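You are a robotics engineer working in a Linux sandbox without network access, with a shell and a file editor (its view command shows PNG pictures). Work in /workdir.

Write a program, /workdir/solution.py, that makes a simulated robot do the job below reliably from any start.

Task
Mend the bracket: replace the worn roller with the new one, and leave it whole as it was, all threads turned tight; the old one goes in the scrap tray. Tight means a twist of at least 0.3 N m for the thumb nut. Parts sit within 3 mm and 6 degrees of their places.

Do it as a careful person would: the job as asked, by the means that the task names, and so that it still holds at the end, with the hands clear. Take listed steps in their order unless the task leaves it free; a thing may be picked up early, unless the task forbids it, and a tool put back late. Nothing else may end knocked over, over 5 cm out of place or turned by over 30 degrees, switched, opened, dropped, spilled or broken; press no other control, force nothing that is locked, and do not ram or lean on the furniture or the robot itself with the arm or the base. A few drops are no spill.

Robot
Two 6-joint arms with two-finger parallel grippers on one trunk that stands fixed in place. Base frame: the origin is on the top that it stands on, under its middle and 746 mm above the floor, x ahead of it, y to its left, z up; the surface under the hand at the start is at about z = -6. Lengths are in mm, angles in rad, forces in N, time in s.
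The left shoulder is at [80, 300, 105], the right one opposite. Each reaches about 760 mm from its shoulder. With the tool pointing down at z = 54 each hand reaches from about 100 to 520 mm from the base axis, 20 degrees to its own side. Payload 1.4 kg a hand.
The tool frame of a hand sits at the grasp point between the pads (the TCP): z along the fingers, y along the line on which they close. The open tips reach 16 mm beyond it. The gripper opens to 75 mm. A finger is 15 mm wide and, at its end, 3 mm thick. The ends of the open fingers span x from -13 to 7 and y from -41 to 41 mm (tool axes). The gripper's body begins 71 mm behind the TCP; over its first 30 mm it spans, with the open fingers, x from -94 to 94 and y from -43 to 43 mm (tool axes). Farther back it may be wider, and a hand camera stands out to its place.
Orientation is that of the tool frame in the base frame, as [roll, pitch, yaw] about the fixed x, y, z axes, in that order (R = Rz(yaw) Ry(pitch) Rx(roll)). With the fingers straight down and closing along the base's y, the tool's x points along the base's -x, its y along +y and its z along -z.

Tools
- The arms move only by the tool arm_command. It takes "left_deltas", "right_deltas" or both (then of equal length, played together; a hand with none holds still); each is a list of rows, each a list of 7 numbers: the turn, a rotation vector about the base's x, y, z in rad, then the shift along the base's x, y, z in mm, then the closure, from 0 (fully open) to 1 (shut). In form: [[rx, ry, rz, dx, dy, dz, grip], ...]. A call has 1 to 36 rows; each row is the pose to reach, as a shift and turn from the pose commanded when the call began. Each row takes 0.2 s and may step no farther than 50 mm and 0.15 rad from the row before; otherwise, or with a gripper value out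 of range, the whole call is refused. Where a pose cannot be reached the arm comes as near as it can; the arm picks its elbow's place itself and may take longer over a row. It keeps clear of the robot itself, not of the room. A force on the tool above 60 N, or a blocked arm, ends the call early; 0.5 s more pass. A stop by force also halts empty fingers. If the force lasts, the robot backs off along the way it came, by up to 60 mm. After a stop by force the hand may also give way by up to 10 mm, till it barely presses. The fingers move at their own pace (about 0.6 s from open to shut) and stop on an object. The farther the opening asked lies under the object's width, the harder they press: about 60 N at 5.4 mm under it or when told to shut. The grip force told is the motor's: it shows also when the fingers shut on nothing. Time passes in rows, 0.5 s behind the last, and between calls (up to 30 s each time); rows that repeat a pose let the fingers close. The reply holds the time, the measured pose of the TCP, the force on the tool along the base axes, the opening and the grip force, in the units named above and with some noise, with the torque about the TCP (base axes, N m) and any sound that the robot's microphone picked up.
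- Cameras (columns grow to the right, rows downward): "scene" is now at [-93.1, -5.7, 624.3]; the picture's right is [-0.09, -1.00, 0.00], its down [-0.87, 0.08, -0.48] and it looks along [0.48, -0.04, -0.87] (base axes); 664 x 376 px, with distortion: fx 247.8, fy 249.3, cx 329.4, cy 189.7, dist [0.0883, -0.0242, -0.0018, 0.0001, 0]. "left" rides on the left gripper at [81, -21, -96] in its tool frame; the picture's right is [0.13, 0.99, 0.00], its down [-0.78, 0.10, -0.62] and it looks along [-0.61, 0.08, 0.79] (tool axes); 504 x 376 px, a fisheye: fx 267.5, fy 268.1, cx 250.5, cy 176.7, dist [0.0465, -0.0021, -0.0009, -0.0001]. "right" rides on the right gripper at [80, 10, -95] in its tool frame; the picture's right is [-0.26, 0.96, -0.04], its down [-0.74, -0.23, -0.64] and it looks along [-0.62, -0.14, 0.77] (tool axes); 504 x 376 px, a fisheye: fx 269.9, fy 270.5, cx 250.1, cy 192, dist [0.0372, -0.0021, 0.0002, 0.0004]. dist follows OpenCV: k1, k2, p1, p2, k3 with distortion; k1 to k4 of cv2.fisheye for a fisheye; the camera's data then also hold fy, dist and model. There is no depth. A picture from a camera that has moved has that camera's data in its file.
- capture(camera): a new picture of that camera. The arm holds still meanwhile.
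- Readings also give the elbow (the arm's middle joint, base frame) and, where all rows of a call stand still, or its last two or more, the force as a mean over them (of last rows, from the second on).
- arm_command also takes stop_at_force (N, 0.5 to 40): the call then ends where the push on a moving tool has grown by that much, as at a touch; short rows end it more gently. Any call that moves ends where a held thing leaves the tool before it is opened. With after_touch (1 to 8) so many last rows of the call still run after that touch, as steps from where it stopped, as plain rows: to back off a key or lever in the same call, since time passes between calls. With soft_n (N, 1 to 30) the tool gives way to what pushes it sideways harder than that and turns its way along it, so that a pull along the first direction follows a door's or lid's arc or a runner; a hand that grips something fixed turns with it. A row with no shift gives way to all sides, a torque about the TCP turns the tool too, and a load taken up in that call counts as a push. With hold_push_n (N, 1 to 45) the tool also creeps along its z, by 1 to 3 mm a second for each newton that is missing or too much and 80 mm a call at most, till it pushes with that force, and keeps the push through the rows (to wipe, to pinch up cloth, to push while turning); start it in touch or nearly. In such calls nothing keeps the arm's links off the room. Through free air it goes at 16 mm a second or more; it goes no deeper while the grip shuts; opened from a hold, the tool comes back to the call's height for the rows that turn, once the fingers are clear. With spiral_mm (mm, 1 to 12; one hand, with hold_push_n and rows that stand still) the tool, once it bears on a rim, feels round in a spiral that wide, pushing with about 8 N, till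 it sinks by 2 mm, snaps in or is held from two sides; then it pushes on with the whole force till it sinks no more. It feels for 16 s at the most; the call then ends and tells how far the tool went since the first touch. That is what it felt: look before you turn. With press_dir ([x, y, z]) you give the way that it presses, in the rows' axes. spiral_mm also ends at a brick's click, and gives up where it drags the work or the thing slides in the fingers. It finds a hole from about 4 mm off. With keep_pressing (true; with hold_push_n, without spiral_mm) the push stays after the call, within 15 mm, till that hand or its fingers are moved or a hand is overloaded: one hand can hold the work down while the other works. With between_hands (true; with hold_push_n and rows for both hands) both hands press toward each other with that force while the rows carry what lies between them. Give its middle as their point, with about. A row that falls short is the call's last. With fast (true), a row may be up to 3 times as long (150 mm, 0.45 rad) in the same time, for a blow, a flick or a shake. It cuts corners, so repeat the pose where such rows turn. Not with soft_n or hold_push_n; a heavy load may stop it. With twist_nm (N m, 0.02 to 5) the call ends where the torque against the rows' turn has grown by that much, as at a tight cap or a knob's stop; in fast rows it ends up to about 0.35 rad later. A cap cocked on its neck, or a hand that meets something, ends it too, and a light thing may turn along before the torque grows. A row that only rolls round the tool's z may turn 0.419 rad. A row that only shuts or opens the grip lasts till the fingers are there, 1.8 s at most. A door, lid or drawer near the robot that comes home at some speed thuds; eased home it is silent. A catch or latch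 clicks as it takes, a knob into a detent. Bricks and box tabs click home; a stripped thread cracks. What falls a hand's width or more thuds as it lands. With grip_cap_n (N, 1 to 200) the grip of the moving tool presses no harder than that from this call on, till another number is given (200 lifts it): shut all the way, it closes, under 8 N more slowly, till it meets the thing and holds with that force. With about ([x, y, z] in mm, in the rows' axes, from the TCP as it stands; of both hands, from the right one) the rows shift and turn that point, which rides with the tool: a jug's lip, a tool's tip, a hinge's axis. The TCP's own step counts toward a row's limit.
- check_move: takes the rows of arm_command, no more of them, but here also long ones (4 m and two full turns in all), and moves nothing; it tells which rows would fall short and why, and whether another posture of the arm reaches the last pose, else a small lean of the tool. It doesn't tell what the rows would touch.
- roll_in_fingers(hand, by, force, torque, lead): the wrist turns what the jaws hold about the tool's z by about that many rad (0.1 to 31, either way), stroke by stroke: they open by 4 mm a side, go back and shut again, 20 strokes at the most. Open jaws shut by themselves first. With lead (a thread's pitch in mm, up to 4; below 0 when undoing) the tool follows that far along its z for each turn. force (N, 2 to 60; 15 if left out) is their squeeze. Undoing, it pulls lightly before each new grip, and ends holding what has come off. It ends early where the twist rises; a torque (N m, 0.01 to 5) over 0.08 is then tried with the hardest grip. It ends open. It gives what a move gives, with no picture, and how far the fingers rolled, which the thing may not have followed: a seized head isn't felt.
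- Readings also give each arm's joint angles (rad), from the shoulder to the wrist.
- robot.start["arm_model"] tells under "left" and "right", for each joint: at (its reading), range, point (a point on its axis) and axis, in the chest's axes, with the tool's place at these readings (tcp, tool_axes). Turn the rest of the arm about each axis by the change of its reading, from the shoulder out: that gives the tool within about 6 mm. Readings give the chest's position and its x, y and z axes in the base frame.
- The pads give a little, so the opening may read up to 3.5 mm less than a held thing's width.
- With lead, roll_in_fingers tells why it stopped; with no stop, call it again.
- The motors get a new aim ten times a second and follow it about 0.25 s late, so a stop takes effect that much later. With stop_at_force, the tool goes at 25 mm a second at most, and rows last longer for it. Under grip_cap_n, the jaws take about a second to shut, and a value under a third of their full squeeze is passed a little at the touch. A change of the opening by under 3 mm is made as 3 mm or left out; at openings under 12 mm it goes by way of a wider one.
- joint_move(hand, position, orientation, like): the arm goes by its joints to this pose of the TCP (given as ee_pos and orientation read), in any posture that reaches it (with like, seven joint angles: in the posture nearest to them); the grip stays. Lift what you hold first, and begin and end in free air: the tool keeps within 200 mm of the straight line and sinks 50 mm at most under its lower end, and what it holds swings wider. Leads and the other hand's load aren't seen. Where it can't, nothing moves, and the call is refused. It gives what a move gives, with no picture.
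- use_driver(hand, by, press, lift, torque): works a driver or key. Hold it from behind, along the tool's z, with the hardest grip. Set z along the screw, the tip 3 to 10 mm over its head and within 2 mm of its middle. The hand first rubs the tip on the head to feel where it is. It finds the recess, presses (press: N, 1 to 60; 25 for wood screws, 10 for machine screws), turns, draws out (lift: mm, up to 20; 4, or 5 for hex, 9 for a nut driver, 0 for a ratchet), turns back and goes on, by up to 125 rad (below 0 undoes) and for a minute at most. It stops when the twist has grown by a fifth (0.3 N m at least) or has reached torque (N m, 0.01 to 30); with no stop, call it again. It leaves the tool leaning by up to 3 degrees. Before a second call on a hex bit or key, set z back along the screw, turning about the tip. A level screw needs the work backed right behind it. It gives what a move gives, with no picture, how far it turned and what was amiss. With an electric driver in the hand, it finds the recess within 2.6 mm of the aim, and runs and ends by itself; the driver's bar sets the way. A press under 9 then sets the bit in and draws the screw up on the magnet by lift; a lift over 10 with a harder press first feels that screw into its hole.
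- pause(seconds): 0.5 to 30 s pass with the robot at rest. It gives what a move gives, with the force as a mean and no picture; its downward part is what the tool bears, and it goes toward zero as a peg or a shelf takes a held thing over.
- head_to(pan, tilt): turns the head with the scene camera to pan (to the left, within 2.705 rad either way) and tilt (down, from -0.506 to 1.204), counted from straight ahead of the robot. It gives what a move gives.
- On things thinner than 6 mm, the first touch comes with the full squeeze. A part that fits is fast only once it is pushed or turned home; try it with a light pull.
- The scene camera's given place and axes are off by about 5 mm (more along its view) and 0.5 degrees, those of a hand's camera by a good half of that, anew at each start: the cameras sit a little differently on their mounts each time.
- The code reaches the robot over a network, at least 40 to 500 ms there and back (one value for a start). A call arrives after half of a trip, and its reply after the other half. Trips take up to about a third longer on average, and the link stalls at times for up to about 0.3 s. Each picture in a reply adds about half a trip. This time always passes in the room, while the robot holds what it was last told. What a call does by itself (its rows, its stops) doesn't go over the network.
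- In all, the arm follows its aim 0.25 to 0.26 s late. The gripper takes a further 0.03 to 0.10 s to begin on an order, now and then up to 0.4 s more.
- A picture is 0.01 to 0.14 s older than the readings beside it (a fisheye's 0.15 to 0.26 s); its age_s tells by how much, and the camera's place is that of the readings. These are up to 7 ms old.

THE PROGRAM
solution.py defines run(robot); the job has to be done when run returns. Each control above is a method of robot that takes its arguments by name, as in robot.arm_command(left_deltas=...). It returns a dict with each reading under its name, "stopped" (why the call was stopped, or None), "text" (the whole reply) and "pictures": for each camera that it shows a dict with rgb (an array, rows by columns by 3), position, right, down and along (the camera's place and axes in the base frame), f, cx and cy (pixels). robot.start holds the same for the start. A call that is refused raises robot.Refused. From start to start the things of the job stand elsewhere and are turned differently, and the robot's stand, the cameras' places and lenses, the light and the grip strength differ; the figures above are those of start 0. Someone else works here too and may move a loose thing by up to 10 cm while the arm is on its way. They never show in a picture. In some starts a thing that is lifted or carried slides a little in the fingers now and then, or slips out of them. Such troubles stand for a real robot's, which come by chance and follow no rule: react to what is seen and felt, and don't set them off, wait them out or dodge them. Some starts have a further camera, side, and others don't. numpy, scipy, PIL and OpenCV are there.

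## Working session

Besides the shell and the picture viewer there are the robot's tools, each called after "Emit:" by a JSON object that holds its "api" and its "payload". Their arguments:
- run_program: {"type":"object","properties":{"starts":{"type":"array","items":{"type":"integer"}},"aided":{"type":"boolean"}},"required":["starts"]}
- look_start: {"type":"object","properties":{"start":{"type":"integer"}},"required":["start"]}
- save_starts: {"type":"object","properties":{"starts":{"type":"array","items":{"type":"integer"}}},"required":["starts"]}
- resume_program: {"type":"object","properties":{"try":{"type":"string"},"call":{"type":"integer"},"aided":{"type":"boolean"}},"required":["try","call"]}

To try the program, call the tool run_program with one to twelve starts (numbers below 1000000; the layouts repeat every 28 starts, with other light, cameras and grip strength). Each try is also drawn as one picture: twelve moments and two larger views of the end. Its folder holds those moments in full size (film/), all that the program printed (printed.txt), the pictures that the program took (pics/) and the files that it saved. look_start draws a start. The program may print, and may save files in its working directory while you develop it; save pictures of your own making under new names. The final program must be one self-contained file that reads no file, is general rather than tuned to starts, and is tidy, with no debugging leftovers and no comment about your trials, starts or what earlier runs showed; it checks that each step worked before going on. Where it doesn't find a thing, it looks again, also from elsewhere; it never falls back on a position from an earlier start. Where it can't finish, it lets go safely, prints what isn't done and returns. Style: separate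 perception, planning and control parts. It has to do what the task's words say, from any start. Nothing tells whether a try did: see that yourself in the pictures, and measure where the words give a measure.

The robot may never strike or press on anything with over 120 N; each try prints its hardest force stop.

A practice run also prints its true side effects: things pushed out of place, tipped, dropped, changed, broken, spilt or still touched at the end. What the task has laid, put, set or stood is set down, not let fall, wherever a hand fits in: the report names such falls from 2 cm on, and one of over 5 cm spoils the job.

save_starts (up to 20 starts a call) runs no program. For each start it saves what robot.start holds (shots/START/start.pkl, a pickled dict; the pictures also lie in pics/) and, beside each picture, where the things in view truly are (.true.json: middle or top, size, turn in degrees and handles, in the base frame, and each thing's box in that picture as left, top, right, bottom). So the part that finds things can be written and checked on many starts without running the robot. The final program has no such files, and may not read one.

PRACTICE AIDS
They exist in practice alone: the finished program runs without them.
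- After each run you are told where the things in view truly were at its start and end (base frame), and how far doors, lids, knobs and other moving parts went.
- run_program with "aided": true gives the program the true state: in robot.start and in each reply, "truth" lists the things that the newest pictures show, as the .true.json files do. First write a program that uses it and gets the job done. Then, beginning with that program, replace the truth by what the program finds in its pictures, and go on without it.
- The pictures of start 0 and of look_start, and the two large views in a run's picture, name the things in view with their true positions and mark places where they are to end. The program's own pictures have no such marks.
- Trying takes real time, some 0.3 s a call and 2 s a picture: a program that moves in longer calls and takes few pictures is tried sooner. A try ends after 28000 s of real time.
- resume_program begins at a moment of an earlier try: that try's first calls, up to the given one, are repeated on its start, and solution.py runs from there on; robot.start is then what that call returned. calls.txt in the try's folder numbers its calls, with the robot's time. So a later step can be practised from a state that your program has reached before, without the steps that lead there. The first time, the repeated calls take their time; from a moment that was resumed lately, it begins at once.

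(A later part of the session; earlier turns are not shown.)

```bash
cd /workdir && cat src/g_scene.py
```

```text
# ======================================================================================
# Perception: where the things are
# ======================================================================================

FOUND = 0.72  # the share of a part's edges that has to show in a picture
FOUND_TIPPED = 0.57  # the same for a part of a vivid colour that has tipped over into its own shadow
UNSEATED = 0.01  # the rise of a part that is at its seat but not known to be home


class Part:
    """One part. It is held by an arm, on its post at some rise over its seat, lying at a pose, or lost."""

    def __init__(self, name, kind, post=0.0, rise=0.0):
        self.name, self.kind, self.post, self.rise = name, kind, post, rise
        self.pose = self.holder = self.grip = self.first_grip = self.grip_doubt = self.last_at = None
        self.holes, self.misses, self.is_askew = {post + x for x in kind.holes}, [], False

    @property
    def seated(self):
        return self.rise == 0 and not self.holder

    @property
    def span(self):
        return self.kind.span(inv(self.grip))

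    def take(self, arm, grasp):
        self.grip = self.first_grip = inv(grasp)
        self.grip_doubt = spread(1.0, 0.3, 0.5, 0.005, 0.008, 1e-4 if self.kind.is_round else 0.006)
        self.holder, self.pose, self.rise, self.is_askew, arm.load = arm, None, None, False, self

    def lose(self, pose):
        self.pose, self.rise, self.last_at = None, None, pose[:3, 3]

    def miss(self, pose):
        """Notes that it couldn't be picked up where it was seen."""
        self.misses.append(pose[:3, 3])
        self.lose(pose)

    def misses_at(self, point):
        return sum(norm(point - miss) < 25 for miss in self.misses)


class Scene:
    """What is known of the bracket, its parts, the tray and the table, and the looking that updates it."""

    def __init__(self, robot, calibration, arms):
        self.robot, self.calibration, self.arms = robot, calibration, arms
        self.parts = {(kind, post): Part(name, kind, post) for post in (-POST_X, POST_X) for name, kind in (
            ("retaining ring", RING), ("spacer", SPACER), ("bush", BUSH), ("thumb nut", NUT))}
        self.parts[BRACE, 0] = Part("axle brace", BRACE)
        self.parts[IDLER, 0] = Part("idler arm", IDLER)
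        self.tray, self.bracket_found = None, False
        self.bare, self.shaded = np.zeros((2, *GRID.shape[:2]), bool)
        self.fixed_cameras = [name for name in robot.start["pictures"] if name not in calibration.chains]
        for arm in arms:
            mount, quality = find_mount(robot.start["pictures"][arm.side], arm.stated_mount, arm.opening)
            calibration.mounts[arm.side] = mount if quality > 0.5 else arm.stated_mount

    @property
    def size(self):
        return self.calibration.size

    def on_bracket(self, x, z, y=0.0):
        return self.calibration.bracket @ pose_of(np.array([x, y, z]) * self.size)

    def seat(self, part):
        return self.on_bracket(part.post, SEATS[part.kind])

    def pose(self, part):
        if part.holder:
            return part.holder.tool @ part.grip
        return part.pose if part.rise is None else raised(self.seat(part), part.rise)

    def bracket_model(self, but=None):
        parts = [part for part in self.parts.values() if part.seated and part is not but]
        return [(PLATE, self.calibration.bracket)] + [(part.kind.mounted, self.seat(part)) for part in parts]

    def loose_model(self, but=None, held=True):
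        parts = [part for part in self.parts.values() if part is not but and not part.seated
                 and (held if part.holder else self.pose(part) is not None)]
        return [(part.kind.solids, self.pose(part)) for part in parts] + [(TRAY, self.tray)] * (self.tray is not None)

    def over_plate(self, point):
        return (np.abs(apply(inv(self.calibration.bracket), point)[:2]) < PLATE[0].core * self.size).all()

    def in_tray(self, part):
        return part.pose is not None and (np.abs((inv(self.tray) @ part.pose)[:2, 3]) < TRAY[0].core).all()

    def photo(self, arm, picture=None):
        picture = picture or arm.picture()
        photo = Photo(picture, self.calibration.camera(arm.side, arm.angles))
        for corners in hand_pieces(arm.opening):
            photo.block(apply(arm.tool, corners), 3)
        for other in self.arms:
            if other is not arm:
                photo.block_balls(*other.balls())
        return photo

    def fixed_photos(self, pictures=None):
        for name in self.fixed_cameras:
            picture = (pictures or self.robot.capture(camera=name)["pictures"])[name]
            photo = Photo(picture, raised(stated_pose(picture), TABLE_UNDER_BASE))
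            for arm in self.arms:
                photo.block_balls(*arm.balls())
            yield photo

    def find_bracket(self, photo, guesses=None, doubt=spread(5, 5, 15, 0.01, 0.01, 0.03)):
        """Looks for the bracket near some guesses, or for the whole of it anywhere in a photo."""
        best, found = 0.62, None
        back = inv(self.calibration.bracket)
        for guess in guesses or bracket_guesses(photo):
            model = [(solids, guess @ back @ pose) for solids, pose in self.bracket_model()]
            match = photo.match(model, self.size, doubt, good=0.7)
            if match.quality > best and match.count > 150:
                pose = guess @ nudge(match.offset)
                best, found = match.quality, flat_pose(*photo.on_level(photo.pixels(pose[:3, 3]), 0)[:2], yaw_of(pose))
        if found is not None:
            self.calibration.place_bracket(found)
            self.bracket_found = True
        return found is not None

    def follow_bracket(self, photo):
        guesses = [self.calibration.bracket @ flat_pose(0, 0, yaw) for yaw in (0, -0.3, 0.3, -0.6, 0.6)]
        return self.find_bracket(photo, guesses, spread(45, 45, 8, 0.01, 0.01, 0.1))

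    def look_at_bracket(self, arm, shifts=(1, 10, 50)):
        """Corrects the calibration by a picture of the bracket, which may have shifted. None if it isn't seen."""
        calibration, picture = self.calibration, arm.picture()
        photo = self.photo(arm, picture)
        sensitivity = calibration.sensitivity(arm.side, arm.angles)

        def doubt(shift):
            return sensitivity @ calibration.doubt @ sensitivity.T + spread(shift, shift, 0, 0, 0, shift / 200)

        def surprise(shift):
            return match.offset @ np.linalg.solve(doubt(shift), match.offset) + np.linalg.slogdet(doubt(shift))[1]
        for shift in shifts:
            match = photo.match(self.bracket_model(), self.size, doubt(shift), self.loose_model(), good=0.75)
            if match.count * match.quality > 40 and match.quality > 0.6:
                calibration.loosen("bracket", min(shifts, key=surprise) * np.array([1, 1, 1 / 200]))
                calibration.learn(sensitivity, match)
                return self.photo(arm, picture)
        return None

    def blueness(self, pose, photos):
        """How blue the tyre of a roller at this pose looks."""
        samples = []
        for photo in photos:
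            eye = apply(inv(pose), photo.camera[:3, 3])
            band = [along(bearing(eye) + a) * 25 + UP * np.clip(eye[2], 6, 18) for a in np.linspace(-0.9, 0.9, 15)]
            points = apply(pose, np.array(band) * self.size)
            samples += list(photo.tones(points[photo.unhidden(points, self.bracket_model(), self.size)], BLUE))
        return np.median(samples) if samples else np.nan

    def darkness(self, points, photo):
        """How much darker than the bare table some points look."""
        table = GRID[self.bare][::20]
        table = table[photo.shows(table)]
        return np.median(photo.tones(points, DARK)) - np.median(photo.tones(table, DARK)) if len(table) else np.nan

    def has_colour(self, kind, pose, photo):
        """Tells the rollers apart, a nut's red top from its steel foot, and the brace and spacer from mere edges."""
        circle = np.array([along(angle) for angle in range(19)]) * self.size
        middle = apply(pose, kind.middle * self.size)
        if kind is NUT:
            eye = apply(inv(pose), photo.camera[:3, 3])
            is_red = photo.tones(apply(pose, circle * 6.6 + UP * NUT.height * self.size * (eye[2] > 0)), RED) > 0.5
            return abs(eye[2]) < 0.4 * norm(eye) or np.mean(is_red == (eye[2] > 0)) > 0.7
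        if kind is SPACER:
            change = photo.tones(middle + circle * kind.width, np.eye(3)) - photo.tones(middle, np.eye(3))
            stands_alone = np.mean((np.ptp(change, axis=1) < 0.1) & (change.min(1) > -0.1)) < 0.2
            is_dark = self.darkness(middle + 8.6 * circle @ pose[:3, :3].T, photo) > 1.0
            return not is_dark and (stands_alone or is_upright(pose) or at_cells(self.room(), middle) > 25)
        if kind is BRACE:
            return not self.darkness(apply(pose, np.linspace((-80, 0, 5), (80, 0, 5), 15)), photo) < 1.0
        return kind not in (ROLLER, WORN_ROLLER) or (self.blueness(pose, [photo]) > 0.25) == (kind is ROLLER)

    def name_rollers(self, photos):
        """Tells the worn roller from the sound one, whose tyre is blue, and adds them and the new one."""
        blueness = {post: self.blueness(self.on_bracket(post, SEATS[ROLLER]), photos) for post in (-POST_X, POST_X)}
        if not abs(blueness[POST_X] - blueness[-POST_X]) > 0.3:
            raise Trouble("the worn roller can't be told from the sound one")
        post = min(blueness, key=blueness.get)
        self.parts[ROLLER, -post] = Part("sound roller", ROLLER, -post)
        self.parts[ROLLER, post] = Part("new roller", ROLLER, post, rise=None)
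        self.parts[WORN_ROLLER, post] = Part("worn roller", WORN_ROLLER, post)
        return post

    def chart_table(self, photo):
        """Adds the bare table top that a photo shows to the chart, and passes the photo on."""
        if self.bracket_found:
            beside = (np.abs(apply(inv(self.calibration.bracket), GRID)[..., :2]) - PLATE[0].core).max(-1)
            sight = photo.camera[:3, 3] - GRID
            steep = sight[..., 2] > 0.88 * norm(sight, axis=-1)  # nothing tall can hide the table there
            sample = (self.bare | (beside < 80)) & steep if photo.lens.fisheye else (self.bare & steep) | (beside < 80)
            bare, shaded = Overhead(photo, 0).plain(sample & (beside > 10), 0.011)
            self.bare |= bare & (beside > 0)
            self.shaded |= shaded
        return photo

    def room(self):
        """For each cell, its distance from places that aren't known to be free of tall things; negative in them."""
        known = self.bare | (gap_to(self.bracket_model()[:1] + self.loose_model(held=False), self.size, GRID) < 25)
        enclosed = depth_in(depth_in(~known) < 65) > 65
        unknown = ndimage.binary_opening(~(known | (enclosed & self.shaded)), iterations=7)
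        return depth_in(~unknown) - depth_in(unknown)

    def is_free(self, kind, pose, photo):
        """Whether the table is still bare where a part is to lie. If not, the chart loses that place."""
        under = gap_to([(kind.solids, pose)], self.size, GRID) < 8
        things = self.bracket_model() + self.loose_model()
        points = GRID[under][photo.unhidden(GRID[under], things, self.size, margin=7)]
        free = (~at_cells(Overhead(photo, 0).plain(self.bare, 0.024)[0], points)).sum() < 12
        self.bare &= free | ~under
        return free

    def patches(self, part, photo):
        """Patches of a part's colour with their likeness to it, first those that lie clear of look-alikes."""
        def without(others):
            hulls = [apply(self.pose(other), other.kind.hull * self.size) for other in others]
            return Overhead(photo.without(hulls), kind.cue.middle[2])
        kind, on_table = part.kind, self.room() > -part.kind.cue.width
        alike = [other for other in self.parts.values()
                 if other is not part and other.kind.shows(kind.colour) and self.pose(other) is not None]
        clear = without(alike)
        cues = [(clear, kind.cue, kind.colour, on_table)]
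        if kind is SPACER:  # against a bright ground only its bore stands out
            apart = gap_to(self.loose_model(but=part), self.size, GRID) > 3
            cues.append((clear, kind.solids[-1], DARK, on_table & apart))
        if kind in (NUT, BUSH):  # these may fall on top of the bracket
            wider = without([other for other in alike if other.kind is kind or not other.seated])
            cues.append((wider, kind.cue, kind.colour, depth_in(clear.seen | ~wider.seen) < kind.width))
        for overhead, solid, colour, where in cues:
            blobs = overhead.blobs(colour, solid.width, 30, where)
            yield from sorted(((blob.likeness(solid), blob) for blob in blobs), key=score_of, reverse=True)

    def hints(self, part, photo):
        """Patches that look like a part, each as its pixel, the level under it and its bearing."""
        supports = self.bracket_model() + [(TRAY, self.tray)] * (self.tray is not None)
        levels, half = np.arange(100.0, -1, -1)[:, None], part.kind.cue.middle[2]
        for likeness, blob in self.patches(part, self.chart_table(photo)):
            pixel = photo.pixels(blob.middle + UP * half)
            ray = photo.on_level(pixel, levels + half)
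            first = np.argmax((gap_to(supports, self.size, ray - UP * half) < 1) | (levels[:, 0] == 0))
            if likeness > 0.2 and gap_to(supports, self.size, ray[first]) > 1 and part.misses_at(ray[first]) < 2:
                yield pixel, levels[first, 0], blob.yaw

    def could_lie(self, part, pose, others):
        """Whether a part at this pose rests on something, and isn't sunk into the table, the bracket or its twin."""
        kind, size = part.kind, self.size
        feet, middle = apply(pose, kind.hull * size), apply(pose, kind.middle * size)
        if kind.is_round:
            feet = np.array([[*middle[:2], feet[:, 2].min()]])
            posts = [self.on_bracket(x, z)[:3, 3] for x in (-POST_X, POST_X) for z in np.arange(0, POST_TOP, 4)]
            if gap_to([(kind.solids, pose)], size, np.array(posts)).min() < 2:
                return False
        taken = self.bracket_model() + [other for other in others if other[0] is kind.solids]
        return -8 < np.minimum(feet[:, 2], gap_to(others, size, feet)).min() < 7 and gap_to(taken, size, middle) > 0

    def fit(self, part, photo, guess, doubts, least_shown):
        """The quality and the pose of a loose part's match near a guess that errs along and about level axes."""
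        kind, others = part.kind, self.bracket_model() + self.loose_model(but=part)
        frame = levelled(guess @ pose_of(kind.cue.middle * self.size))
        if norm((frame - photo.camera)[:3, 3]) > 17 * kind.width or \
                photo.shows(apply(guess, kind.hull * self.size)).mean() < least_shown:
            return 0, guess
        sight = np.linspace(apply(guess, kind.hull[::8] * self.size), photo.camera[:3, 3], 20)
        near = [([solid], pose) for solids, pose in others for solid in solids
                if gap_to([([solid], pose)], self.size, sight).min() < 25]
        match = photo.match([([], frame), (kind.solids, guess)], self.size, spread(*doubts), near, good=0.85)
        pose = frame @ nudge(match.offset) @ inv(frame) @ guess
        credible = match.count > kind.width and (np.abs(match.offset) < 4 * np.array(doubts))[2:].all()
        credible = credible and self.has_colour(kind, pose, photo) and self.could_lie(part, pose, others)
        quality = match.quality + 0.08 * (kind is NUT)  # its knurls stray from a round outline
        return quality * credible, levelled(pose) if pose[2, 2] > np.cos(0.04) else pose

    def fits(self, part, photo, hint, fall=None):
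        """Fits of a part at a hint, as it would lie level and upright, or after a fall."""
        kind, (pixel, level, yaw), (roll, pitch) = part.kind, hint, fall or (0, 0)
        lie = kind.resting(pose_of(turn=(0, pitch, 0)) @ pose_of(turn=(roll, 0, 0)), self.size, level)
        middle = apply(lie, kind.cue.middle * self.size)
        if not kind.is_round:
            turns, turn = (2, 0.08) if kind.cue.core.any() else (12, 0.18)
            doubts = (10, 6, 6, 0.25, 0.08, turn) if fall else (10, 6, 2, 0.01, 0.01, turn)
        elif abs(lie[2, 2]) < 0.9:
            turns, doubts = 8, (3, 3, 1, 0.1, 1e-4, 0.25)
        else:
            turns, doubts = 1, (5, 5, 5, 0.25, 0.25, 1e-4) if fall == PROPPED else (5, 5, 1, 0.002, 0.002, 1e-4)
        for turn in np.arange(turns) * 2 * np.pi / turns:
            place = flat_pose(*photo.on_level(pixel, middle[2])[:2], yaw + turn)
            quality, pose = self.fit(part, photo, place @ flat_pose(*-middle[:2]) @ lie, doubts, 0.8)
            yield quality - 0.06 * bool(fall) - 0.08 * (kind.is_round and fall == PROPPED), pose

    def refit(self, part, photo):
        """The fit of a part near where it lay last. It needs less proof than a new find, the less if found anew."""
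        tilt = 0.002 if part.pose[2, 2] > 0.9999 else 0.05
        doubts = (4, 4, 0.5, tilt, tilt, tilt) if part.kind.is_round else (4, 4, 2, tilt + 0.008, tilt + 0.008, 0.03)
        quality, pose = self.fit(part, photo, part.pose, doubts, 0.3)
        credit = (0.17 if part.kind.is_round else 0.1) if is_upright(pose) else 0.05
        return quality + credit + 0.15 * (part.misses_at(pose[:3, 3]) > 0), pose

    def spot(self, part, photo):
        """Looks for a loose part in a photo, first where it lay last, and notes its pose."""
        best = (0, None) if part.pose is None else self.refit(part, photo)
        if best[0] < FOUND or not is_upright(best[1]):
            hints, room = list(self.hints(part, photo))[:25 if part.kind is SPACER else 4], self.room()
            for falls, hint in [([None], hint) for hint in hints] + [(part.kind.falls, hint) for hint in hints[:4]]:
                fits = (fit for fall in falls if best[0] < 0.9 for fit in self.fits(part, photo, hint, fall))
                on_table = (fit for fit in fits if at_cells(room, fit[1][:3, 3]) > 20 - 1.3 * part.kind.cue.width)
                best = max([best, *on_table], key=score_of)
        if best[0] >= FOUND or (part.kind.is_vivid and best[0] >= FOUND_TIPPED and not is_upright(best[1])):
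            part.pose = best[1]
            return True
        return self.spot_in_tray(part, photo)

    def is_gone(self, part, photo):
        """Looks once more at a loose part. It doesn't count as gone where its place is hidden."""
        hull, others = apply(part.pose, part.kind.hull * self.size), self.bracket_model() + self.loose_model(but=part)
        return photo.unhidden(hull, others, self.size).mean() > 0.3 and not self.spot(part, photo)

    def neighbours(self, part, reach):
        """The loose parts that lie within a reach of where this one is gripped, the nearest first."""
        gaps = {other: gap_to([(other.kind.solids, other.pose)], self.size, apply(part.pose, part.kind.waist))
                for other in self.parts.values() if other is not part and other.pose is not None}
        return [other for other in sorted(gaps, key=gaps.get) if gaps[other] < reach and other.kind is not WORN_ROLLER]

    def spot_in_tray(self, part, photo):
        """Looks for the worn roller as a patch of its size that covers the tray's red floor."""
        if part.kind is not WORN_ROLLER or self.tray is None:
            return False
        self.spot_tray(photo)
        points = GRID + 20 * UP
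        floor = (np.abs(apply(inv(self.tray), GRID)[..., :2]) < TRAY[0].core - 8).all(-1) & photo.shows(points)
        redness = photo.tones(points, RED)
        red = np.percentile(redness[floor], 80) if floor.sum() > 600 else 0
        depth = depth_in(floor & ndimage.binary_closing(redness < 0.75 * red, iterations=2))
        if red < 0.65 or not 20 < depth.max() < 40:
            return False
        part.pose = flat_pose(*GRID[depth == depth.max()][0, :2], z=TRAY_FLOOR)
        return True

    def spot_tray(self, photo):
        tray = find_tray(photo)
        self.tray = self.tray if tray is None else tray
        return tray is not None

    def gauge(self, part, photo):
        """Measures how a held part sits in the fingers. Tells whether it was seen there."""
        model = [([solid.tinted(EITHER) for solid in part.kind.solids], self.pose(part))]
        loose = spread(3, 0.5, 3, 0.01, 0.04, 1e-4 if part.kind.is_round else 0.015)
        match = photo.match(model, self.size, loose, good=0.85)
        if match.quality < 0.55 or match.offset[2] > 5 or norm(match.offset[:3]) > 12:
            return False
        expected = six_of(inv(part.grip) @ part.first_grip)
        surprise = match.offset - expected
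        if surprise @ np.linalg.solve(part.grip_doubt + inv(match.information + inv(loose)), surprise) > 30:
            part.first_grip = part.grip = part.grip @ nudge(match.offset)
        else:
            firmness = inv(part.grip_doubt)
            blend = np.linalg.solve(match.information + firmness, match.pull + firmness @ expected)
            part.grip = part.grip @ nudge(blend)
        return True

    def match_on_post(self, part, photo, rise, doubt, tilt=0.005):
        model = [(part.kind.mounted, raised(self.seat(part), rise))]
        others, play = self.bracket_model(but=part) + self.loose_model(but=part), max(0.4, 6 * tilt)
        return photo.match(model, self.size, spread(play, play, doubt, tilt, tilt, 0.005), others, good=0.85)

    def height_over_seat(self, part, photo):
        """How far a part stands above its seat, on its post or cocked on the post's end; None if it isn't there."""
        best, top = (0.48, None), POST_TOP - SEATS[part.kind]
        guesses = [(0, 0.005, 0.0)] + [(rise, 0.02, 0.15) for rise in np.arange(8, top, 8)]
        for guess, tilt, handicap in guesses + [(top * self.size - 4, 0.25, 0.25)] * part.kind.is_round:
            if best[0] < 0.8:
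                match = self.match_on_post(part, photo, guess, 4, tilt)
                rise = guess + match.offset[2]
                best = max(best, ((match.quality - handicap) * (rise > -4), rise), key=score_of)
        return best[1]

    def missing_under(self, part, photo):
        """The part on which this one is to lie, if a photo shows that it is gone."""
        below = [other for other in self.parts.values()
                 if other.seated and other.last_at is not None and other.holes & part.holes]
        for other in sorted(below, key=lambda other: SEATS[other.kind])[-1:]:
            match = self.match_on_post(other, photo, 0, 2)
            if match.count >= 15 and match.quality < 0.25:
                return other
        return None
```

```bash
cd /workdir && cat src/h_plan.py; ls runs | tail -20; ls runs/049* ; ls tools
```

```text
# ======================================================================================
# Planning
# ======================================================================================

POINTING_DOWN = np.diag([-1.0, 1.0, -1.0, 1.0])
TO_TIPS = pose_of((0, 0, TIP))
KNUCKLE = (-94, 0, -90)  # where the gripper's body stands out farthest, in the tool frame
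HOVER = POST_TOP + 6  # the height of a part's underside when it is lined up with its post
CARRY = 130.0  # the height at which anything passes over the bracket
PRESS_OPENING = 14.0
DRAWN_IN = 190.0  # how far from its foot a hand swings where little room is known
SMALL_LEANS = (0.0, 0.08, 0.16, 0.24, 0.32, 0.4, 0.48, -0.12)
ALL_LEANS = SMALL_LEANS + (-0.3, 0.6, 0.7, 0.8)


def hand_pose(tips, heading, lean=0.0):
    """The tool's pose with its fingertips at a point, facing a heading, the fingers tipped ahead by lean."""
    return flat_pose(tips[0], tips[1], heading, tips[2]) @ pose_of(turn=(0, -lean, 0)) @ POINTING_DOWN @ inv(TO_TIPS)


def tips_of(tool):
    return tool[:3, 3] + TIP * tool[:3, 2]


def heading_of(tool):
    return bearing(np.cross(tool[:3, 1], UP))


def lean_of(tool):
    return np.arctan2(tool[:3, 2] @ along(heading_of(tool)), -tool[2, 2])


def tilt_of(grasp):
    """How far a tool is rolled about a part's length, from straight over its top."""
    return np.arctan2(grasp[1, 2], -grasp[2, 2])


def backed_off(tool, way):
    """The tool moved as steeply upward as it can go without a finger closing in on what lies between them."""
    direction = UP - tool[2, 1] * tool[:3, 1]
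    return pose_of(way * direction / norm(direction)) @ tool


def drawn_in(arm, outward, radius=DRAWN_IN):
    """A pose high over the table and near the arm's foot, swung away from the other arm by an angle."""
    swing = outward * np.sign(arm.foot[1])
    return hand_pose(arm.foot + along(swing) * radius + UP * 180, swing)


def gap_between(balls, others):
    return (cdist(balls[0], others[0]) - balls[1][:, None] - others[1]).min()


def hand_balls(opening, mount):
    """Centres and radii of balls that fill the fingers, the gripper's body and its camera, in the tool frame."""
    balls = [(*mount[:3, 3] - 8 * mount[:3, 2], 24), (40, 0, -110, 22), (-44, 0, -135, 36), (-44, 0, -180, 40)]
    balls += [(x, y, -92, 21) for x in (-73, -44, -13) for y in (-28, 0, 28)]
    balls += [(x, y, -80, 9) for x in np.linspace(-86, -2, 7) for y in np.linspace(-42, 42, 7)]
    for z in (14, 7, -2, -12, -25, -40, -58):
        rear, front, inner, outer = (np.interp(-z, -FINGER[:, 4], column) for column in FINGER.T[:4])
        radius = max(2, (outer - inner) / 2)
        balls += [(x, side * (opening / 2 + outer - radius), z, radius)
                  for x in np.linspace(rear + radius, front - radius, 4) for side in (1, -1)]
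    return np.array(balls)[:, :3], np.array(balls)[:, 3]


class Planner:
    """Chooses grasps, places to lay parts aside and a way to hold the plate down.

    A grasp is the tool's pose in the part's frame.
    """

    def __init__(self, scene):
        self.scene = scene
        self.failed_poses = []

    @contextlib.contextmanager
    def trying(self, tool):
        """Notes a pose of a hand if it leads to trouble, so that the next plan prefers another."""
        self.failed_poses.append(tool)
        yield
        self.failed_poses.pop()

    def worker_and_helper(self):
        posts = [self.scene.on_bracket(x, 0)[:3, 3] for x in (-POST_X, POST_X)]
        return sorted(self.scene.arms, key=lambda arm: max(norm(post - arm.foot) for post in posts))

    @staticmethod
    def view(arm, point, height, roll):
        """A hand pose that shows a point on the table."""
        facing, distance = bearing(point - arm.foot), norm((point - arm.foot)[:2])
        beyond = max(0, distance - 420)
        tips = arm.foot + along(facing) * np.clip(distance, 200, 420) + UP * height
        return hand_pose(tips, facing + roll / (1 + beyond / 80), min(0.45, beyond / 300))

    def bracket_views(self, arm):
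        """Hand poses that show the bracket from several sides and with the wrist at several angles."""
        for x, height, roll in ((0, 145, 0), (70, 150, -0.8), (60, 138, 0.7), (-70, 150, 1.1), (-80, 138, -0.6)):
            yield self.view(arm, self.scene.on_bracket(x, 0)[:3, 3], height, roll)

    def views_of(self, arm, point):
        """Hand poses, clear of tall things, that show a place from several sides."""
        room, back = self.scene.room(), -along(bearing(point - arm.foot))
        for roll in (0, 1.2, -1.2):
            tools = (self.view(arm, point + back * short, 140, roll) for short in (20, 60, 100))
            yield from itertools.islice((tool for tool in tools if at_cells(room, apply(tool, KNUCKLE)) > 0
                                         and tips_of(tool)[0] > 0 and arm.may_go(tool)), 1)

    def has_room(self, arm, outward, radius):
        """Whether the table is known to be free of tall things under the hand, at these swings and out to a radius."""
        points = [tips_of(drawn_in(arm, swing, far)) for swing in outward for far in range(200, int(radius) + 120, 20)]
        return at_cells(self.scene.room(), np.array(points)).min() > 0

    def swing_radius(self, arm):
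        return next((radius for radius in (290, 240) if self.has_room(arm, np.linspace(-1.1, 0, 23), radius)), DRAWN_IN)

    def table_views(self, arm, radius):
        for outward in (-1.2, -0.4, 0.4, 1.2) if radius == DRAWN_IN else (0.7, 0.0, -0.7):
            if (radius == DRAWN_IN and outward < 1) or outward == 0 or self.has_room(arm, [outward], radius):
                yield drawn_in(arm, outward, radius)

    def headroom(self, arm, tool, opening):
        """How far the hand, all but its fingertips, stays over the table."""
        centres, radii = hand_balls(opening, self.scene.calibration.mounts[arm.side])
        return (apply(tool, centres)[:, 2] - radii)[radii > 10].min()

    def clearance(self, arm, tool, opening, but=None):
        """How far the hand stays from the table and the things on it."""
        centres, radii = hand_balls(opening, self.scene.calibration.mounts[arm.side])
        model = self.scene.bracket_model(but) + self.scene.loose_model(but, held=False)
        gaps = gap_to(model, self.scene.size, apply(tool, centres)) - radii
        return min(gaps.min(), self.headroom(arm, tool, opening))

    def grasp_of(self, kind, turn, lean):
        return hand_pose(kind.grip_point * self.scene.size + UP * 3 * abs(lean), turn, lean)

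    @staticmethod
    def rolls(limit=1.8):
        return sorted(np.linspace(-limit, limit, 13), key=abs)

    def turns(self, arm, kind, pose):
        """The headings, in a part's frame, from which it can be gripped."""
        if kind.is_round:
            return bearing(pose[:3, 3] - arm.foot) - yaw_of(pose) + np.array(self.rolls())
        return [np.pi, 0.0]

    def setting(self, arm, kind, grasp, pose, limit=1.8):
        """The pose, turned if the part is round, in which the arm best holds it there; and its misfit."""
        options = [pose]
        if kind.is_round:
            yaw = bearing(pose[:3, 3] - arm.foot) - heading_of(grasp)
            options = [flat_pose(*pose[:2, 3], yaw + roll, pose[2, 3]) for roll in self.rolls(limit)]
        best = (pose, np.inf)
        for option in options:
            best = min(best, (option, arm.misfit(option @ grasp)), key=lambda pair: pair[1])
            if best[1] == 0:
                break
        return best

    def post_grasp(self, arm, part):
        """A grasp with which a part can be drawn straight up off its post."""
        seat, hover = self.scene.seat(part), self.scene.on_bracket(part.post, HOVER)
        grasps = [self.grasp_of(part.kind, turn, lean) for lean in SMALL_LEANS
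                  for turn in self.turns(arm, part.kind, seat)[:7]]
        return min(grasps, key=lambda grasp: arm.misfit(hover @ grasp) + arm.misfit(seat @ grasp))

    def suits(self, arm, part, onward):
        """Whether an arm holds a part so that it can bring it to a pose."""
        return part.holder is arm and not part.is_askew and abs(lean_of(inv(part.grip))) < 0.55 and \
            self.setting(arm, part.kind, inv(part.grip), onward)[1] < 0.2

    def upright_grasps(self, arm, part, onward):
        """Costs and grasps with which the arm can also hold the part at the onward pose, if there is one."""
        @functools.cache
        def misfit(turn, lean):
            return 0 if onward is None else self.setting(arm, kind, self.grasp_of(kind, turn, lean), onward, 1.0)[1]
        kind = part.kind
        for lean in ALL_LEANS if onward is None else SMALL_LEANS:
            for rank, turn in enumerate(self.turns(arm, kind, part.pose)):
                strain = misfit(0 if kind.is_round else turn, lean)
                if strain < 0.15:
                    yield 20 * strain + abs(lean) + rank / 40, self.grasp_of(kind, turn, lean)

    def righting_grasps(self, arm, part):
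        """Costs and grasps on a round part that has tipped over; the best come most nearly from its top."""
        pose, is_tilted = part.pose, abs(part.pose[2, 2]) < 0.95
        middle = apply(pose, part.kind.middle * self.scene.size)
        middle[2] = max(middle[2], apply(pose, part.kind.hull * self.scene.size)[:, 2].min() + 7)
        facing, rolls = (bearing(pose[:3, 2]), (0, np.pi)) if is_tilted else (bearing(middle - arm.foot), self.rolls())
        for roll, lean in itertools.product(rolls, (0.7, -0.7, 0.55, -0.55) + (0.3, -0.3, 0) * int(is_tilted)):
            grasp = inv(pose) @ hand_pose(middle, facing + roll, lean) @ pose_of(3 * UP)
            yield abs(lean_of(grasp)), grasp

    def makeshift_grasps(self, part):
        """Costs and grasps on a long part, however it lies: best on two faces, else deeper and on two edges."""
        kind, pose, size, facing = part.kind, part.pose, self.scene.size, yaw_of(part.pose)
        level = apply(pose, kind.hull * size)[:, 2].min()
        for shift, roll, lean, tilt in itertools.product((0, 15, -20), (0, np.pi), (0, 0.3, -0.3), self.rolls(0.6)):
            middle = apply(pose, (kind.waist + [shift, 0, 0]) * size)
            grasp = inv(pose) @ turned(hand_pose(middle, facing + roll, lean), along(facing) * tilt, middle)
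            _, y, z = across = kind.across(grasp)
            grasp = grasp @ pose_of((7.5 if y * z else 2 if y else -3) * UP)
            skew = norm(grasp[:3, 1] - across) + abs(grasp[0, 2]) + bool(y * z)
            if tips_of(pose @ grasp)[2] - (kind.span(grasp) / 2 + 7) * abs(np.sin(tilt)) > level + 0.5:
                yield 2 + abs(tilt_of(grasp)) + 2 * skew + abs(shift) / 50, grasp

    def table_grasp(self, arm, part, onward=None):
        """A free grasp on a loose part, or None. Without an onward pose, any that lifts it will do."""
        kind, room, options = part.kind, self.scene.room(), []
        grasps = list(self.upright_grasps(arm, part, onward)) if is_upright(part.pose) else []
        if onward is None and not (kind.is_round and grasps):
            grasps += self.righting_grasps(arm, part) if kind.is_round else self.makeshift_grasps(part)
        for cost, grasp in grasps:
            tool = part.pose @ grasp
            crowding = max(0, 30 - at_cells(room, apply(tool, KNUCKLE)))
            clearance = self.clearance(arm, tool, min(FULL_OPENING, kind.span(grasp) + 14), part)
            if clearance > 1:
                cost += sum(max(0, 1 - norm(turn_between(tool, failed)) - norm((tool - failed)[:3, 3]) / 50)
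                            for failed in self.failed_poses)
                options.append((cost + crowding / 100 + 1 / min(clearance, 12), grasp))
        for _, grasp in sorted(options, key=score_of):
            tool = part.pose @ grasp
            if arm.misfit(tool) == 0 and arm.may_go(*(raised(tool, rise) for rise in np.linspace(CARRY + 5, 0, 5))):
                return grasp
        return None

    def ways_to_turn(self, arm, nut):
        """Costs, pairs of a lean and of how far the hand rolls to either side, and the poses that these take."""
        seat, hover = self.scene.seat(nut), self.scene.on_bracket(nut.post, HOVER)
        facing = bearing(hover[:3, 3] - arm.foot) - yaw_of(hover)
        for sweep in (1.6, 1.3, 1.0, 0.7):
            options = []
            for lean in SMALL_LEANS:
                grasps = [self.grasp_of(NUT, facing + roll, lean) for roll in np.linspace(-sweep, sweep, 7)]
                cost = 800 * max(arm.misfit(hover @ grasp) for grasp in grasps) + 60 * abs(lean) + 40 / sweep
                options.append((cost, (lean, sweep), [pose @ grasp for grasp in grasps for pose in (hover, seat)]))
            yield min(options, key=score_of)

    def ways_to_pull(self, arm, part):
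        """Costs, grasps with which to pull a part off, and the poses that these take."""
        seat, hover = self.scene.seat(part), self.scene.on_bracket(part.post, HOVER)
        for turn in self.turns(arm, part.kind, seat):
            grasps = [self.grasp_of(part.kind, turn, lean) for lean in SMALL_LEANS[:-1]]
            misfit, grasp = min(((arm.misfit(hover @ grasp), grasp) for grasp in grasps), key=score_of)
            yield 300 * misfit, grasp, [raised(seat, rise) @ grasp for rise in (75, 50, 25, 0)]

    def lie(self, part):
        """How to set a held part down, with its grip over the origin: as nearly upright as the hand can lean,
        or else on its side. Also the wrist's rolls, the best first."""
        grasp, centred = inv(part.grip), flat_pose(-part.kind.grip_point[0] * self.scene.size, 0)
        lean = lean_of(grasp)
        if not part.kind.is_round and abs(tilt_of(grasp)) > 0.4:
            return self.rolled_over(part, centred)
        if abs(lean) < 0.83:
            return centred, self.rolls(1.5)[:5 if part.kind.is_round else None]
        left_over, most = (np.pi / 2, 0.6 + part.kind.width / 200) if abs(lean) > 1.1 else (0.0, 0.65)
        hand_lean = np.clip(lean - np.sign(lean) * left_over, -most, most)
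        return pose_of(turn=grasp[:3, 1] * (lean - hand_lean)) @ centred, self.rolls(1.5)[::-1]

    def rolled_over(self, part, centred):
        """The same for a long part, which is rolled about its length with the fingers pointing outward."""
        grasp = inv(part.grip)
        for most in np.linspace(1.15, 0.7, 10):
            roll = np.clip(tilt_of(grasp), -most, most) - tilt_of(grasp)
            pose = part.kind.resting(pose_of(turn=(roll, 0, 0)) @ centred, self.scene.size)
            if self.headroom(part.holder, pose @ grasp, part.span + 14) > 9:
                break
        return pose, wrap(heading_of(pose @ grasp) - bearing((pose @ grasp)[:3, 2])) * np.array([1, 0.8])

    def parking(self, arm, part, taker, shunned=None):
        """A free place on the table for a held part, from where the taker can pick it up again."""
        scene, kind, grasp = self.scene, part.kind, inv(part.grip)
        lie, rolls = self.lie(part)
        bare, room = depth_in(ndimage.binary_closing(scene.bare)), scene.room()
        model = scene.bracket_model()[:1] + scene.loose_model(held=False)
        free = np.minimum(bare + 8, gap_to(model, scene.size, GRID))
        spots = GRID[::4, ::4][free[::4, ::4] > 22 + kind.width / 2]
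        costs = norm(spots - scene.on_bracket(part.post, 0)[:3, 3], axis=1) / 2
        for hand, radius in ((arm, 300 + 150 * abs((lie @ grasp)[2, 1])), (taker, 300)):
            beyond = norm(spots - hand.foot, axis=1) - radius
            in_reach = (np.abs(beyond - 15) < 125) & (spots[:, 0] > hand.foot[0])
            spots, costs = spots[in_reach], (costs + 2 * np.maximum(0, beyond))[in_reach]
        costs += 3 * np.maximum(0, 60 - at_cells(room, spots))
        if shunned is not None:
            costs -= norm(spots - shunned.foot, axis=1).clip(0, 650)
        for margin, spot, roll in itertools.product((14, 9, 4), spots[np.argsort(costs)], rolls):
            yaw = bearing(spot - arm.foot) + roll - heading_of(lie @ grasp)
            pose = kind.resting(flat_pose(*spot[:2], yaw) @ lie, scene.size)
            tool = pose @ grasp
            if at_cells(free, apply(pose, kind.hull * scene.size)).min() > 22 and \
                    at_cells(room, apply(tool, KNUCKLE)) > 10 and \
                    self.clearance(arm, tool, part.span + 14, part) > margin and \
                    arm.misfit(tool) == 0 and arm.may_go(raised(tool, 40), tool, backed_off(tool, 50)):
                return pose
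        raise Trouble(f"there is no free place for the {part.name}")

    def presses(self, arm, part):
        """Costs, poses in which the fingertips hold the plate down for work on a part, and their balls."""
        scene, room = self.scene, self.scene.room()
        obstacles = [(POSTS, scene.calibration.bracket)] + scene.bracket_model()[1:] + scene.loose_model()
        fingers = np.vstack(hand_pieces(PRESS_OPENING)[1:])
        hand, widths = hand_balls(PRESS_OPENING, scene.calibration.mounts[arm.side])
        places = {138: 0, 48: 8, 10: 11} if part.kind is RING else {138: 30, 48: 0, -48: 0, -138: 0}
        for x, y, veer, lean, roll in itertools.product(places, (-44, -34, 0, 34, 44), (-0.5, 0, 0.5),
                                                        (0.3, 0.5, 0.7, 0.85, 1.0), (-1.5, -0.8, 0, 0.8, 1.5)):
            point = scene.on_bracket(x * np.sign(part.post), PLATE_TOP, y)[:3, 3]
            tool = hand_pose(point, bearing(point - arm.foot) + veer, lean) @ flat_pose(0, 0, roll)
            tool = pose_of(point - min(apply(tool, fingers), key=lambda corner: corner[2])) @ tool
            centres = apply(tool, hand)
            over_plate = np.where(widths > 10, centres[:, 2] - point[2], 1000)
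            clearance = (np.minimum(gap_to(obstacles, scene.size, centres), over_plate) - widths).min()
            if clearance > 5 and arm.misfit(tool) == 0:
                centres, radii = arm.balls(tool, PRESS_OPENING)
                crowding = (radii - at_cells(room, centres))[norm(centres - point, axis=1) < 250].max()
                cost = places[x] + abs(y) / 8 + 10 * abs(veer) + 3 * abs(roll) + 25 * lean
                cost += 40 * sum(norm(tool - other) < 15 for other in self.failed_poses)
                yield cost + max(0, crowding) / 3 + 2 * max(0, 14 - clearance), tool, (centres, radii)

    def hold(self, worker, helper, part):
        """A way to work on a part, with the worker's rest and poses and the pose in which the helper presses."""
        def balls(arm, tools, opening=FULL_OPENING):
            return [np.concatenate(column) for column in zip(*(arm.balls(tool, opening) for tool in tools))]

        @functools.cache
        def route(number, outward):
            rest, tools = drawn_in(worker, outward), ways[number][2]
            first, last = (worker.arc(rest, worker.overhead(tools[end])) for end in (0, -1))
            return balls(worker, first[::2] + last[::2])
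        ways = list((self.ways_to_turn if part.kind is NUT else self.ways_to_pull)(worker, part))
        presses, options = list(self.presses(helper, part)), []
        for number, (cost, _, tools) in enumerate(ways):
            at_work = balls(worker, tools)
            gaps = [gap_between(at_work, pressing) for _, _, pressing in presses]
            options += [(cost + more + max(0, 30 - gap), number, press, pressing)
                        for gap, (more, press, pressing) in zip(gaps, presses) if gap > 8]
        for (_, number, press, pressing), outward in itertools.product(sorted(options, key=score_of), (0.0, 0.4, 0.8)):
            (_, way, tools), rest = ways[number], drawn_in(worker, outward)
            above = [raised(press, CARRY), raised(press, CARRY / 2)]
            closer = pose_of(8 * (along(bearing(tips_of(tools[0]) - apply(press, -100 * UP))) + UP)) @ press
            if gap_between(route(number, outward), pressing) > 8 and \
                    gap_between(worker.balls(rest), balls(helper, above)) > 30 and \
                    worker.may_go_beside(rest, tools, closer):
                return way, rest, tools, press
        raise Trouble("the plate can't be held down")


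048_start262
048_start263
048_start264
048_start265
048_start266
048_start267
048_start268
048_start269
049_start270
049_start271
049_start272
049_start273
049_start274
049_start275
049_start276
049_start277
049_start278
049_start279
049_start280
049_start281
runs/049_start270:
calls.txt
film.png
printed.txt
solution.py
state-1.pkl
state0.pkl
state1.pkl
state10.pkl
state11.pkl
state12.pkl
state13.pkl
state2.pkl
state3.pkl
state4.pkl
state5.pkl
state6.pkl
state7.pkl
state8.pkl
state9.pkl
trace.txt

runs/049_start271:
calls.txt
film.png
printed.txt
solution.py
state-1.pkl
state0.pkl
state1.pkl
state10.pkl
state11.pkl
state12.pkl
state13.pkl
state14.pkl
state15.pkl
state16.pkl
state17.pkl
state18.pkl
state19.pkl
state2.pkl
state20.pkl
state3.pkl
state4.pkl
state5.pkl
state6.pkl
state7.pkl
state8.pkl
state9.pkl
trace.txt

runs/049_start272:
calls.txt
film.png
printed.txt
solution.py
state-1.pkl
state0.pkl
state1.pkl
state10.pkl
state11.pkl
state12.pkl
state13.pkl
state14.pkl
state15.pkl
state2.pkl
state3.pkl
state4.pkl
state5.pkl
state6.pkl
state7.pkl
state8.pkl
state9.pkl
trace.txt
views.pkl

runs/049_start273:
calls.txt
film.png
printed.txt
solution.py
state-1.pkl
state0.pkl
state1.pkl
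state10.pkl
state11.pkl
state12.pkl
state13.pkl
state14.pkl
state15.pkl
state16.pkl
state17.pkl
state18.pkl
state2.pkl
state3.pkl
state4.pkl
state5.pkl
state6.pkl
state7.pkl
state8.pkl
state9.pkl
trace.txt
views.pkl

runs/049_start274:
calls.txt
film.png
printed.txt
solution.py
state-1.pkl
state0.pkl
state1.pkl
state10.pkl
state11.pkl
state12.pkl
state13.pkl
state14.pkl
state15.pkl
state16.pkl
state17.pkl
state18.pkl
state2.pkl
state3.pkl
state4.pkl
state5.pkl
state6.pkl
state7.pkl
state8.pkl
state9.pkl
trace.txt
views.pkl

runs/049_start275:
calls.txt
film.png
printed.txt
solution.py
state-1.pkl
state0.pkl
state1.pkl
state10.pkl
state11.pkl
state12.pkl
state13.pkl
state14.pkl
state15.pkl
state16.pkl
state17.pkl
state18.pkl
state2.pkl
state3.pkl
state4.pkl
state5.pkl
state6.pkl
state7.pkl
state8.pkl
state9.pkl
trace.txt

runs/049_start276:
calls.txt
film.png
printed.txt
solution.py
state-1.pkl
state0.pkl
state1.pkl
state10.pkl
state11.pkl
state12.pkl
state13.pkl
state14.pkl
state15.pkl
state16.pkl
state17.pkl
state18.pkl
state2.pkl
state3.pkl
state4.pkl
state5.pkl
state6.pkl
state7.pkl
state8.pkl
state9.pkl
trace.txt
views.pkl

runs/049_start277:
calls.txt
film.png
printed.txt
solution.py
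state-1.pkl
state0.pkl
state1.pkl
state10.pkl
state11.pkl
state12.pkl
state13.pkl
state14.pkl
state15.pkl
state16.pkl
state17.pkl
state18.pkl
state19.pkl
state2.pkl
state20.pkl
state21.pkl
state22.pkl
state3.pkl
state4.pkl
state5.pkl
state6.pkl
state7.pkl
state8.pkl
state9.pkl
trace.txt
views.pkl

runs/049_start278:
calls.txt
film.png
printed.txt
solution.py
state-1.pkl
state0.pkl
state1.pkl
state10.pkl
state11.pkl
state12.pkl
state13.pkl
state2.pkl
state3.pkl
state4.pkl
state5.pkl
state6.pkl
state7.pkl
state8.pkl
state9.pkl
trace.txt
views.pkl

runs/049_start279:
calls.txt
film.png
printed.txt
solution.py
state-1.pkl
state0.pkl
state1.pkl
state10.pkl
state11.pkl
state12.pkl
state13.pkl
state2.pkl
state3.pkl
state4.pkl
state5.pkl
state6.pkl
state7.pkl
state8.pkl
state9.pkl
trace.txt

runs/049_start280:
calls.txt
film.png
printed.txt
solution.py
state-1.pkl
state0.pkl
state1.pkl
state10.pkl
state11.pkl
state12.pkl
state13.pkl
state14.pkl
state15.pkl
state16.pkl
state17.pkl
state18.pkl
state2.pkl
state3.pkl
state4.pkl
state5.pkl
state6.pkl
state7.pkl
state8.pkl
state9.pkl
trace.txt
views.pkl

runs/049_start281:
calls.txt
film.png
printed.txt
solution.py
state-1.pkl
state0.pkl
state1.pkl
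state10.pkl
state11.pkl
state12.pkl
state13.pkl
state14.pkl
state15.pkl
state16.pkl
state17.pkl
state18.pkl
state2.pkl
state3.pkl
state4.pkl
state5.pkl
state6.pkl
state7.pkl
state8.pkl
state9.pkl
trace.txt
aims.py
build.sh
cam.py
caps.py
dev.py
drop.py
ed.py
episodes.py
exp1.py
exp2.py
exp3.py
exp_base.py
expx.py
fingerfit.py
fits.py
fric.py
geo1.py
geo2.py
geo3.py
kin.py
kinerr.py
kinerr2.py
lost.py
lost.sh
model.py
onetry.py
parked.py
pics.py
plot.py
pulls.py
rec.py
sheet.py
show.py
slides.py
slips.py
spotset.py
t_calib.py
t_chart.py
t_cock.py
t_disc.py
t_epi.py
t_fallen.py
t_find.py
t_fit.py
t_hand.py
t_hint.py
t_hold.py
t_lag.py
t_pose.py
t_post.py
t_reach.py
t_refit.py
t_right.py
t_search.py
t_shape.py
t_spot.py
t_stiff.py
t_tray.py
t_worn.py
torques.py
tr.sh
truth.py
unused.py
vs.py
why.sh
zoom.py
```

```bash
cd /workdir && cat tools/rec.py | head -150; cat tools/build.sh; cat runs/049_start271/printed.txt | cut -c1-200 | tail -30
```

```text
# ---- development only: records every call, traces, checkpoints
import pickle as _pickle, time as _time, traceback as _tb, sys as _sys
_T0=_time.time()
class _Rec:
    def __init__(s,robot): s._r=robot; s.start=robot.start; s.Refused=robot.Refused; s.log=[]; s.truth=robot.start.get('truth'); s.n=0; s.views=[]; s.t=0; s.last=robot.start
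    def __getattr__(s,name):
        def call(**kw):
            t=_time.time(); s.n+=1
            if t-_T0>7000: print('CUT OFF'); raise SystemExit
            r=getattr(s._r,name)(**kw); q=dict(r); s.truth=r.get('truth',s.truth); s.t=r.get('time',s.t); s.last=r if 'left_opening' in r else s.last
            q['pictures']={k:{**p,'rgb':cv2.imencode('.png',p['rgb'])[1]} for k,p in r.get('pictures',{}).items()}
            for p in r.get('pictures',{}).values(): p['n']=s.n
            s.log.append((name,kw,q,_time.time()-t,s.n))
            ex=[l[:230] for l in r['text'].split('\n') if not l.startswith(('left_','right_','time','chest','head','taken','stops so far','every row is in')) and 'joints allow' not in l]
            if ex: print('   #',s.n,name,ex)
            return r
        return call
_G=globals(); _J=[None]; _R=[None]
class _P(_pickle.Pickler):
    def persistent_id(s,o):
        if isinstance(o,_Rec): return 'robot'
        if isinstance(o,(Kind,type)):
            for k,v in _G.items():
                if v is o and (isinstance(o,Kind) or o.__module__==Kind.__module__): return k
class _U(_pickle.Unpickler):
    def persistent_load(s,k): return _R[0] if k=='robot' else _G[k]
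def _st(a):
    sc=_J[0].scene; B=inv(sc.calibration.bracket); T=B@a.tool; e=six_of(inv(a.goal@TO_TIPS)@a.tool@TO_TIPS)*[1,1,1,1e3,1e3,1e3]
    t=f"{a.side[0]} tips {(tips_of(T)/sc.size).round(1)} err {e.round(1)} F {_R[0].last.get(a.side+'_ft_force')} Tz {a.twist} g {_R[0].last.get(a.side+'_grip_force')} o {a.opening}"
    if a.load: P=B@sc.pose(a.load); t+=f" part {(apply(P,[(x*sc.size,0,0) for x in a.load.kind.holes])/sc.size).round(1).ravel()}"
    return t
def _trace(cls,name,after):
    f=getattr(cls,name)
    def g(*a,**k):
        r=f(*a,**k); t=after(r,*a,**k)
        if t: print(f' {_R[0].n} {name}',t)
        return r
    setattr(cls,name,g)
def _caller():
    f=_sys._getframe(); out=[]
    while f and len(out)<3:
        if f.f_code.co_name not in('g','<lambda>','_caller','follow','<genexpr>'): out.append(f.f_code.co_name)
        f=f.f_back
    return '<'.join(out)
_pi=Photo.__init__
def _init(s,picture,camera): _pi(s,picture,camera); s.n=picture.get('n',0)
Photo.__init__=_init
def _m(m,ph,model,size,doubt,others=(),good=1):
    mo=model[0][1]@nudge(m.offset)@inv(model[0][1])
    _R[0].views.append(dict(n=ph.n,tag=_caller(),camera=ph.camera,pose=mo@model[0][1],size=size,pts=ph.edges([(q,mo@p) for q,p in model],size,others)[0],blocked=np.packbits(ph.blocked)))
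    return f"[{_caller()}] n={m.count} q={m.quality:.2f} {(m.offset*[1,1,1,57,57,57]).round(1)}"
_trace(Photo,'match',_m)
_trace(Arm,'play',lambda r,a,*x,**k:f'[{_caller()}] '+_st(a))
_trace(Scene,'gauge',lambda r,s,part,ph:f'{r} '+_st(part.holder))
_trace(Scene,'spot',lambda r,s,part,ph,**k:f'{part.name} {r} '+(str(part.pose[:3,3].round(1)) if r else ''))
_at=Job.attempt; _K=[-1]
def _attempt(s,words,action):
    _J[0]=s; R=_R[0]
    if words.startswith('gather'):
        if RESUME and _K[0]<=RESUME[1]: return True
        print(f'== gather call {R.n}'); return _at(s,words,action)
    if _K[0]<RESUME[1] if RESUME else False: _K[0]+=1; return True
    if STOP is not None and _K[0]>=STOP: raise SystemExit
    print(f'== step {_K[0]} {words} call {R.n} t {R.t} size {s.scene.size:.4f} bracket',s.scene.calibration.state[-3:]*[1,1,57.3]); _P(open(f'state{_K[0]}.pkl','wb')).dump((R.n,R.start,s.__dict__)); _K[0]+=1
    return _at(s,words,action)
Job.attempt=_attempt
_ji=Job.__init__
def _jinit(s,robot):
    if not RESUME: return _ji(s,robot)
    robot.n,robot.start,d=_U(open(f'/workdir/runs/{RESUME[0]}/state{RESUME[1]}.pkl','rb')).load(); _ji(s,robot); s.__dict__.update(d); s.arms[0].other,s.arms[1].other=s.arms[::-1]
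Job.__init__=_jinit
_run=run
def run(robot):
    np.set_printoptions(precision=2,suppress=True,linewidth=250)
    R=_R[0]=_Rec(robot); t=_time.time(); out=_sys.stdout; _sys.stdout=open('trace.txt','w',buffering=1)
    try: _run(R)
    except SystemExit: pass
    except Exception: print('CRASH',_tb.format_exc().replace('\n','\nCRASH '))
    finally:
        _sys.stdout=out; L=open('trace.txt').read().split('\n')
        print('\n'.join(l[:200] for l in L if l and not l.startswith((' ','==')))[-900:]); print([l[:60] for l in L if l.startswith('==')][-1:])
        _pickle.dump((R.start,R.log),open('log.pkl','wb')); _pickle.dump(R.views,open('views.pkl','wb')); print('real',round(_time.time()-t),'cpu',round(_time.process_time()))
Arm.sounds=""
Handler.holding=False
Part.is_askew=False
Part.last_at=None
Planner.failed_poses=[]
Arm.fell_short=False
Arm.twist=0
Arm.aim_is_unsure=False
Part.misses=[]
Scene.shaded=np.zeros(GRID.shape[:2],bool)
#!/bin/bash
# build.sh [run step [stop]] [extra files via EXTRA]
cd /workdir
{ cat src/*.py; echo; if [ -n "$1" -a "$1" != "-" ]; then echo "RESUME=('$1',$2)"; else echo RESUME=None; fi; echo "STOP=${3:-None}"; cat $EXTRA tools/rec.py; } > solution.py
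python -m py_compile solution.py && { [ -n "$1" -a "$1" != "-" ] && grep "== step $2 " runs/$1/trace.txt; true; }
fingers
DROP 7 retaining ring [  3. -48. 141.]
While trying to take off the retaining ring: the retaining ring slipped out of the fingers
While trying to scrap the worn roller: the worn roller didn't stay where it was put
While trying to fit the axle brace: the axle brace slipped out of the fingers
While trying to fit the bush: the bush slipped out of the fingers
While trying to fit the bush: the bush isn't on its seat
While trying to fit the bush: the bush isn't on its seat
While trying to fit the bush: the bush can't be found
While trying to fit the bush: the bush slipped out of the fingers
While trying to fit the bush: the bush can't be found
While trying to fit the bush: the bush is out of reach
While trying to fit the bush: the bush is out of reach
While trying to fit the bush: the bush can't be found
Not done: fit the bush; fit the thumb nut; fit the thumb nut; take the hands clear
['== step 20 take the hands clear call 1610 t 2745.5 size 0.94']
real 3504 cpu 468
```

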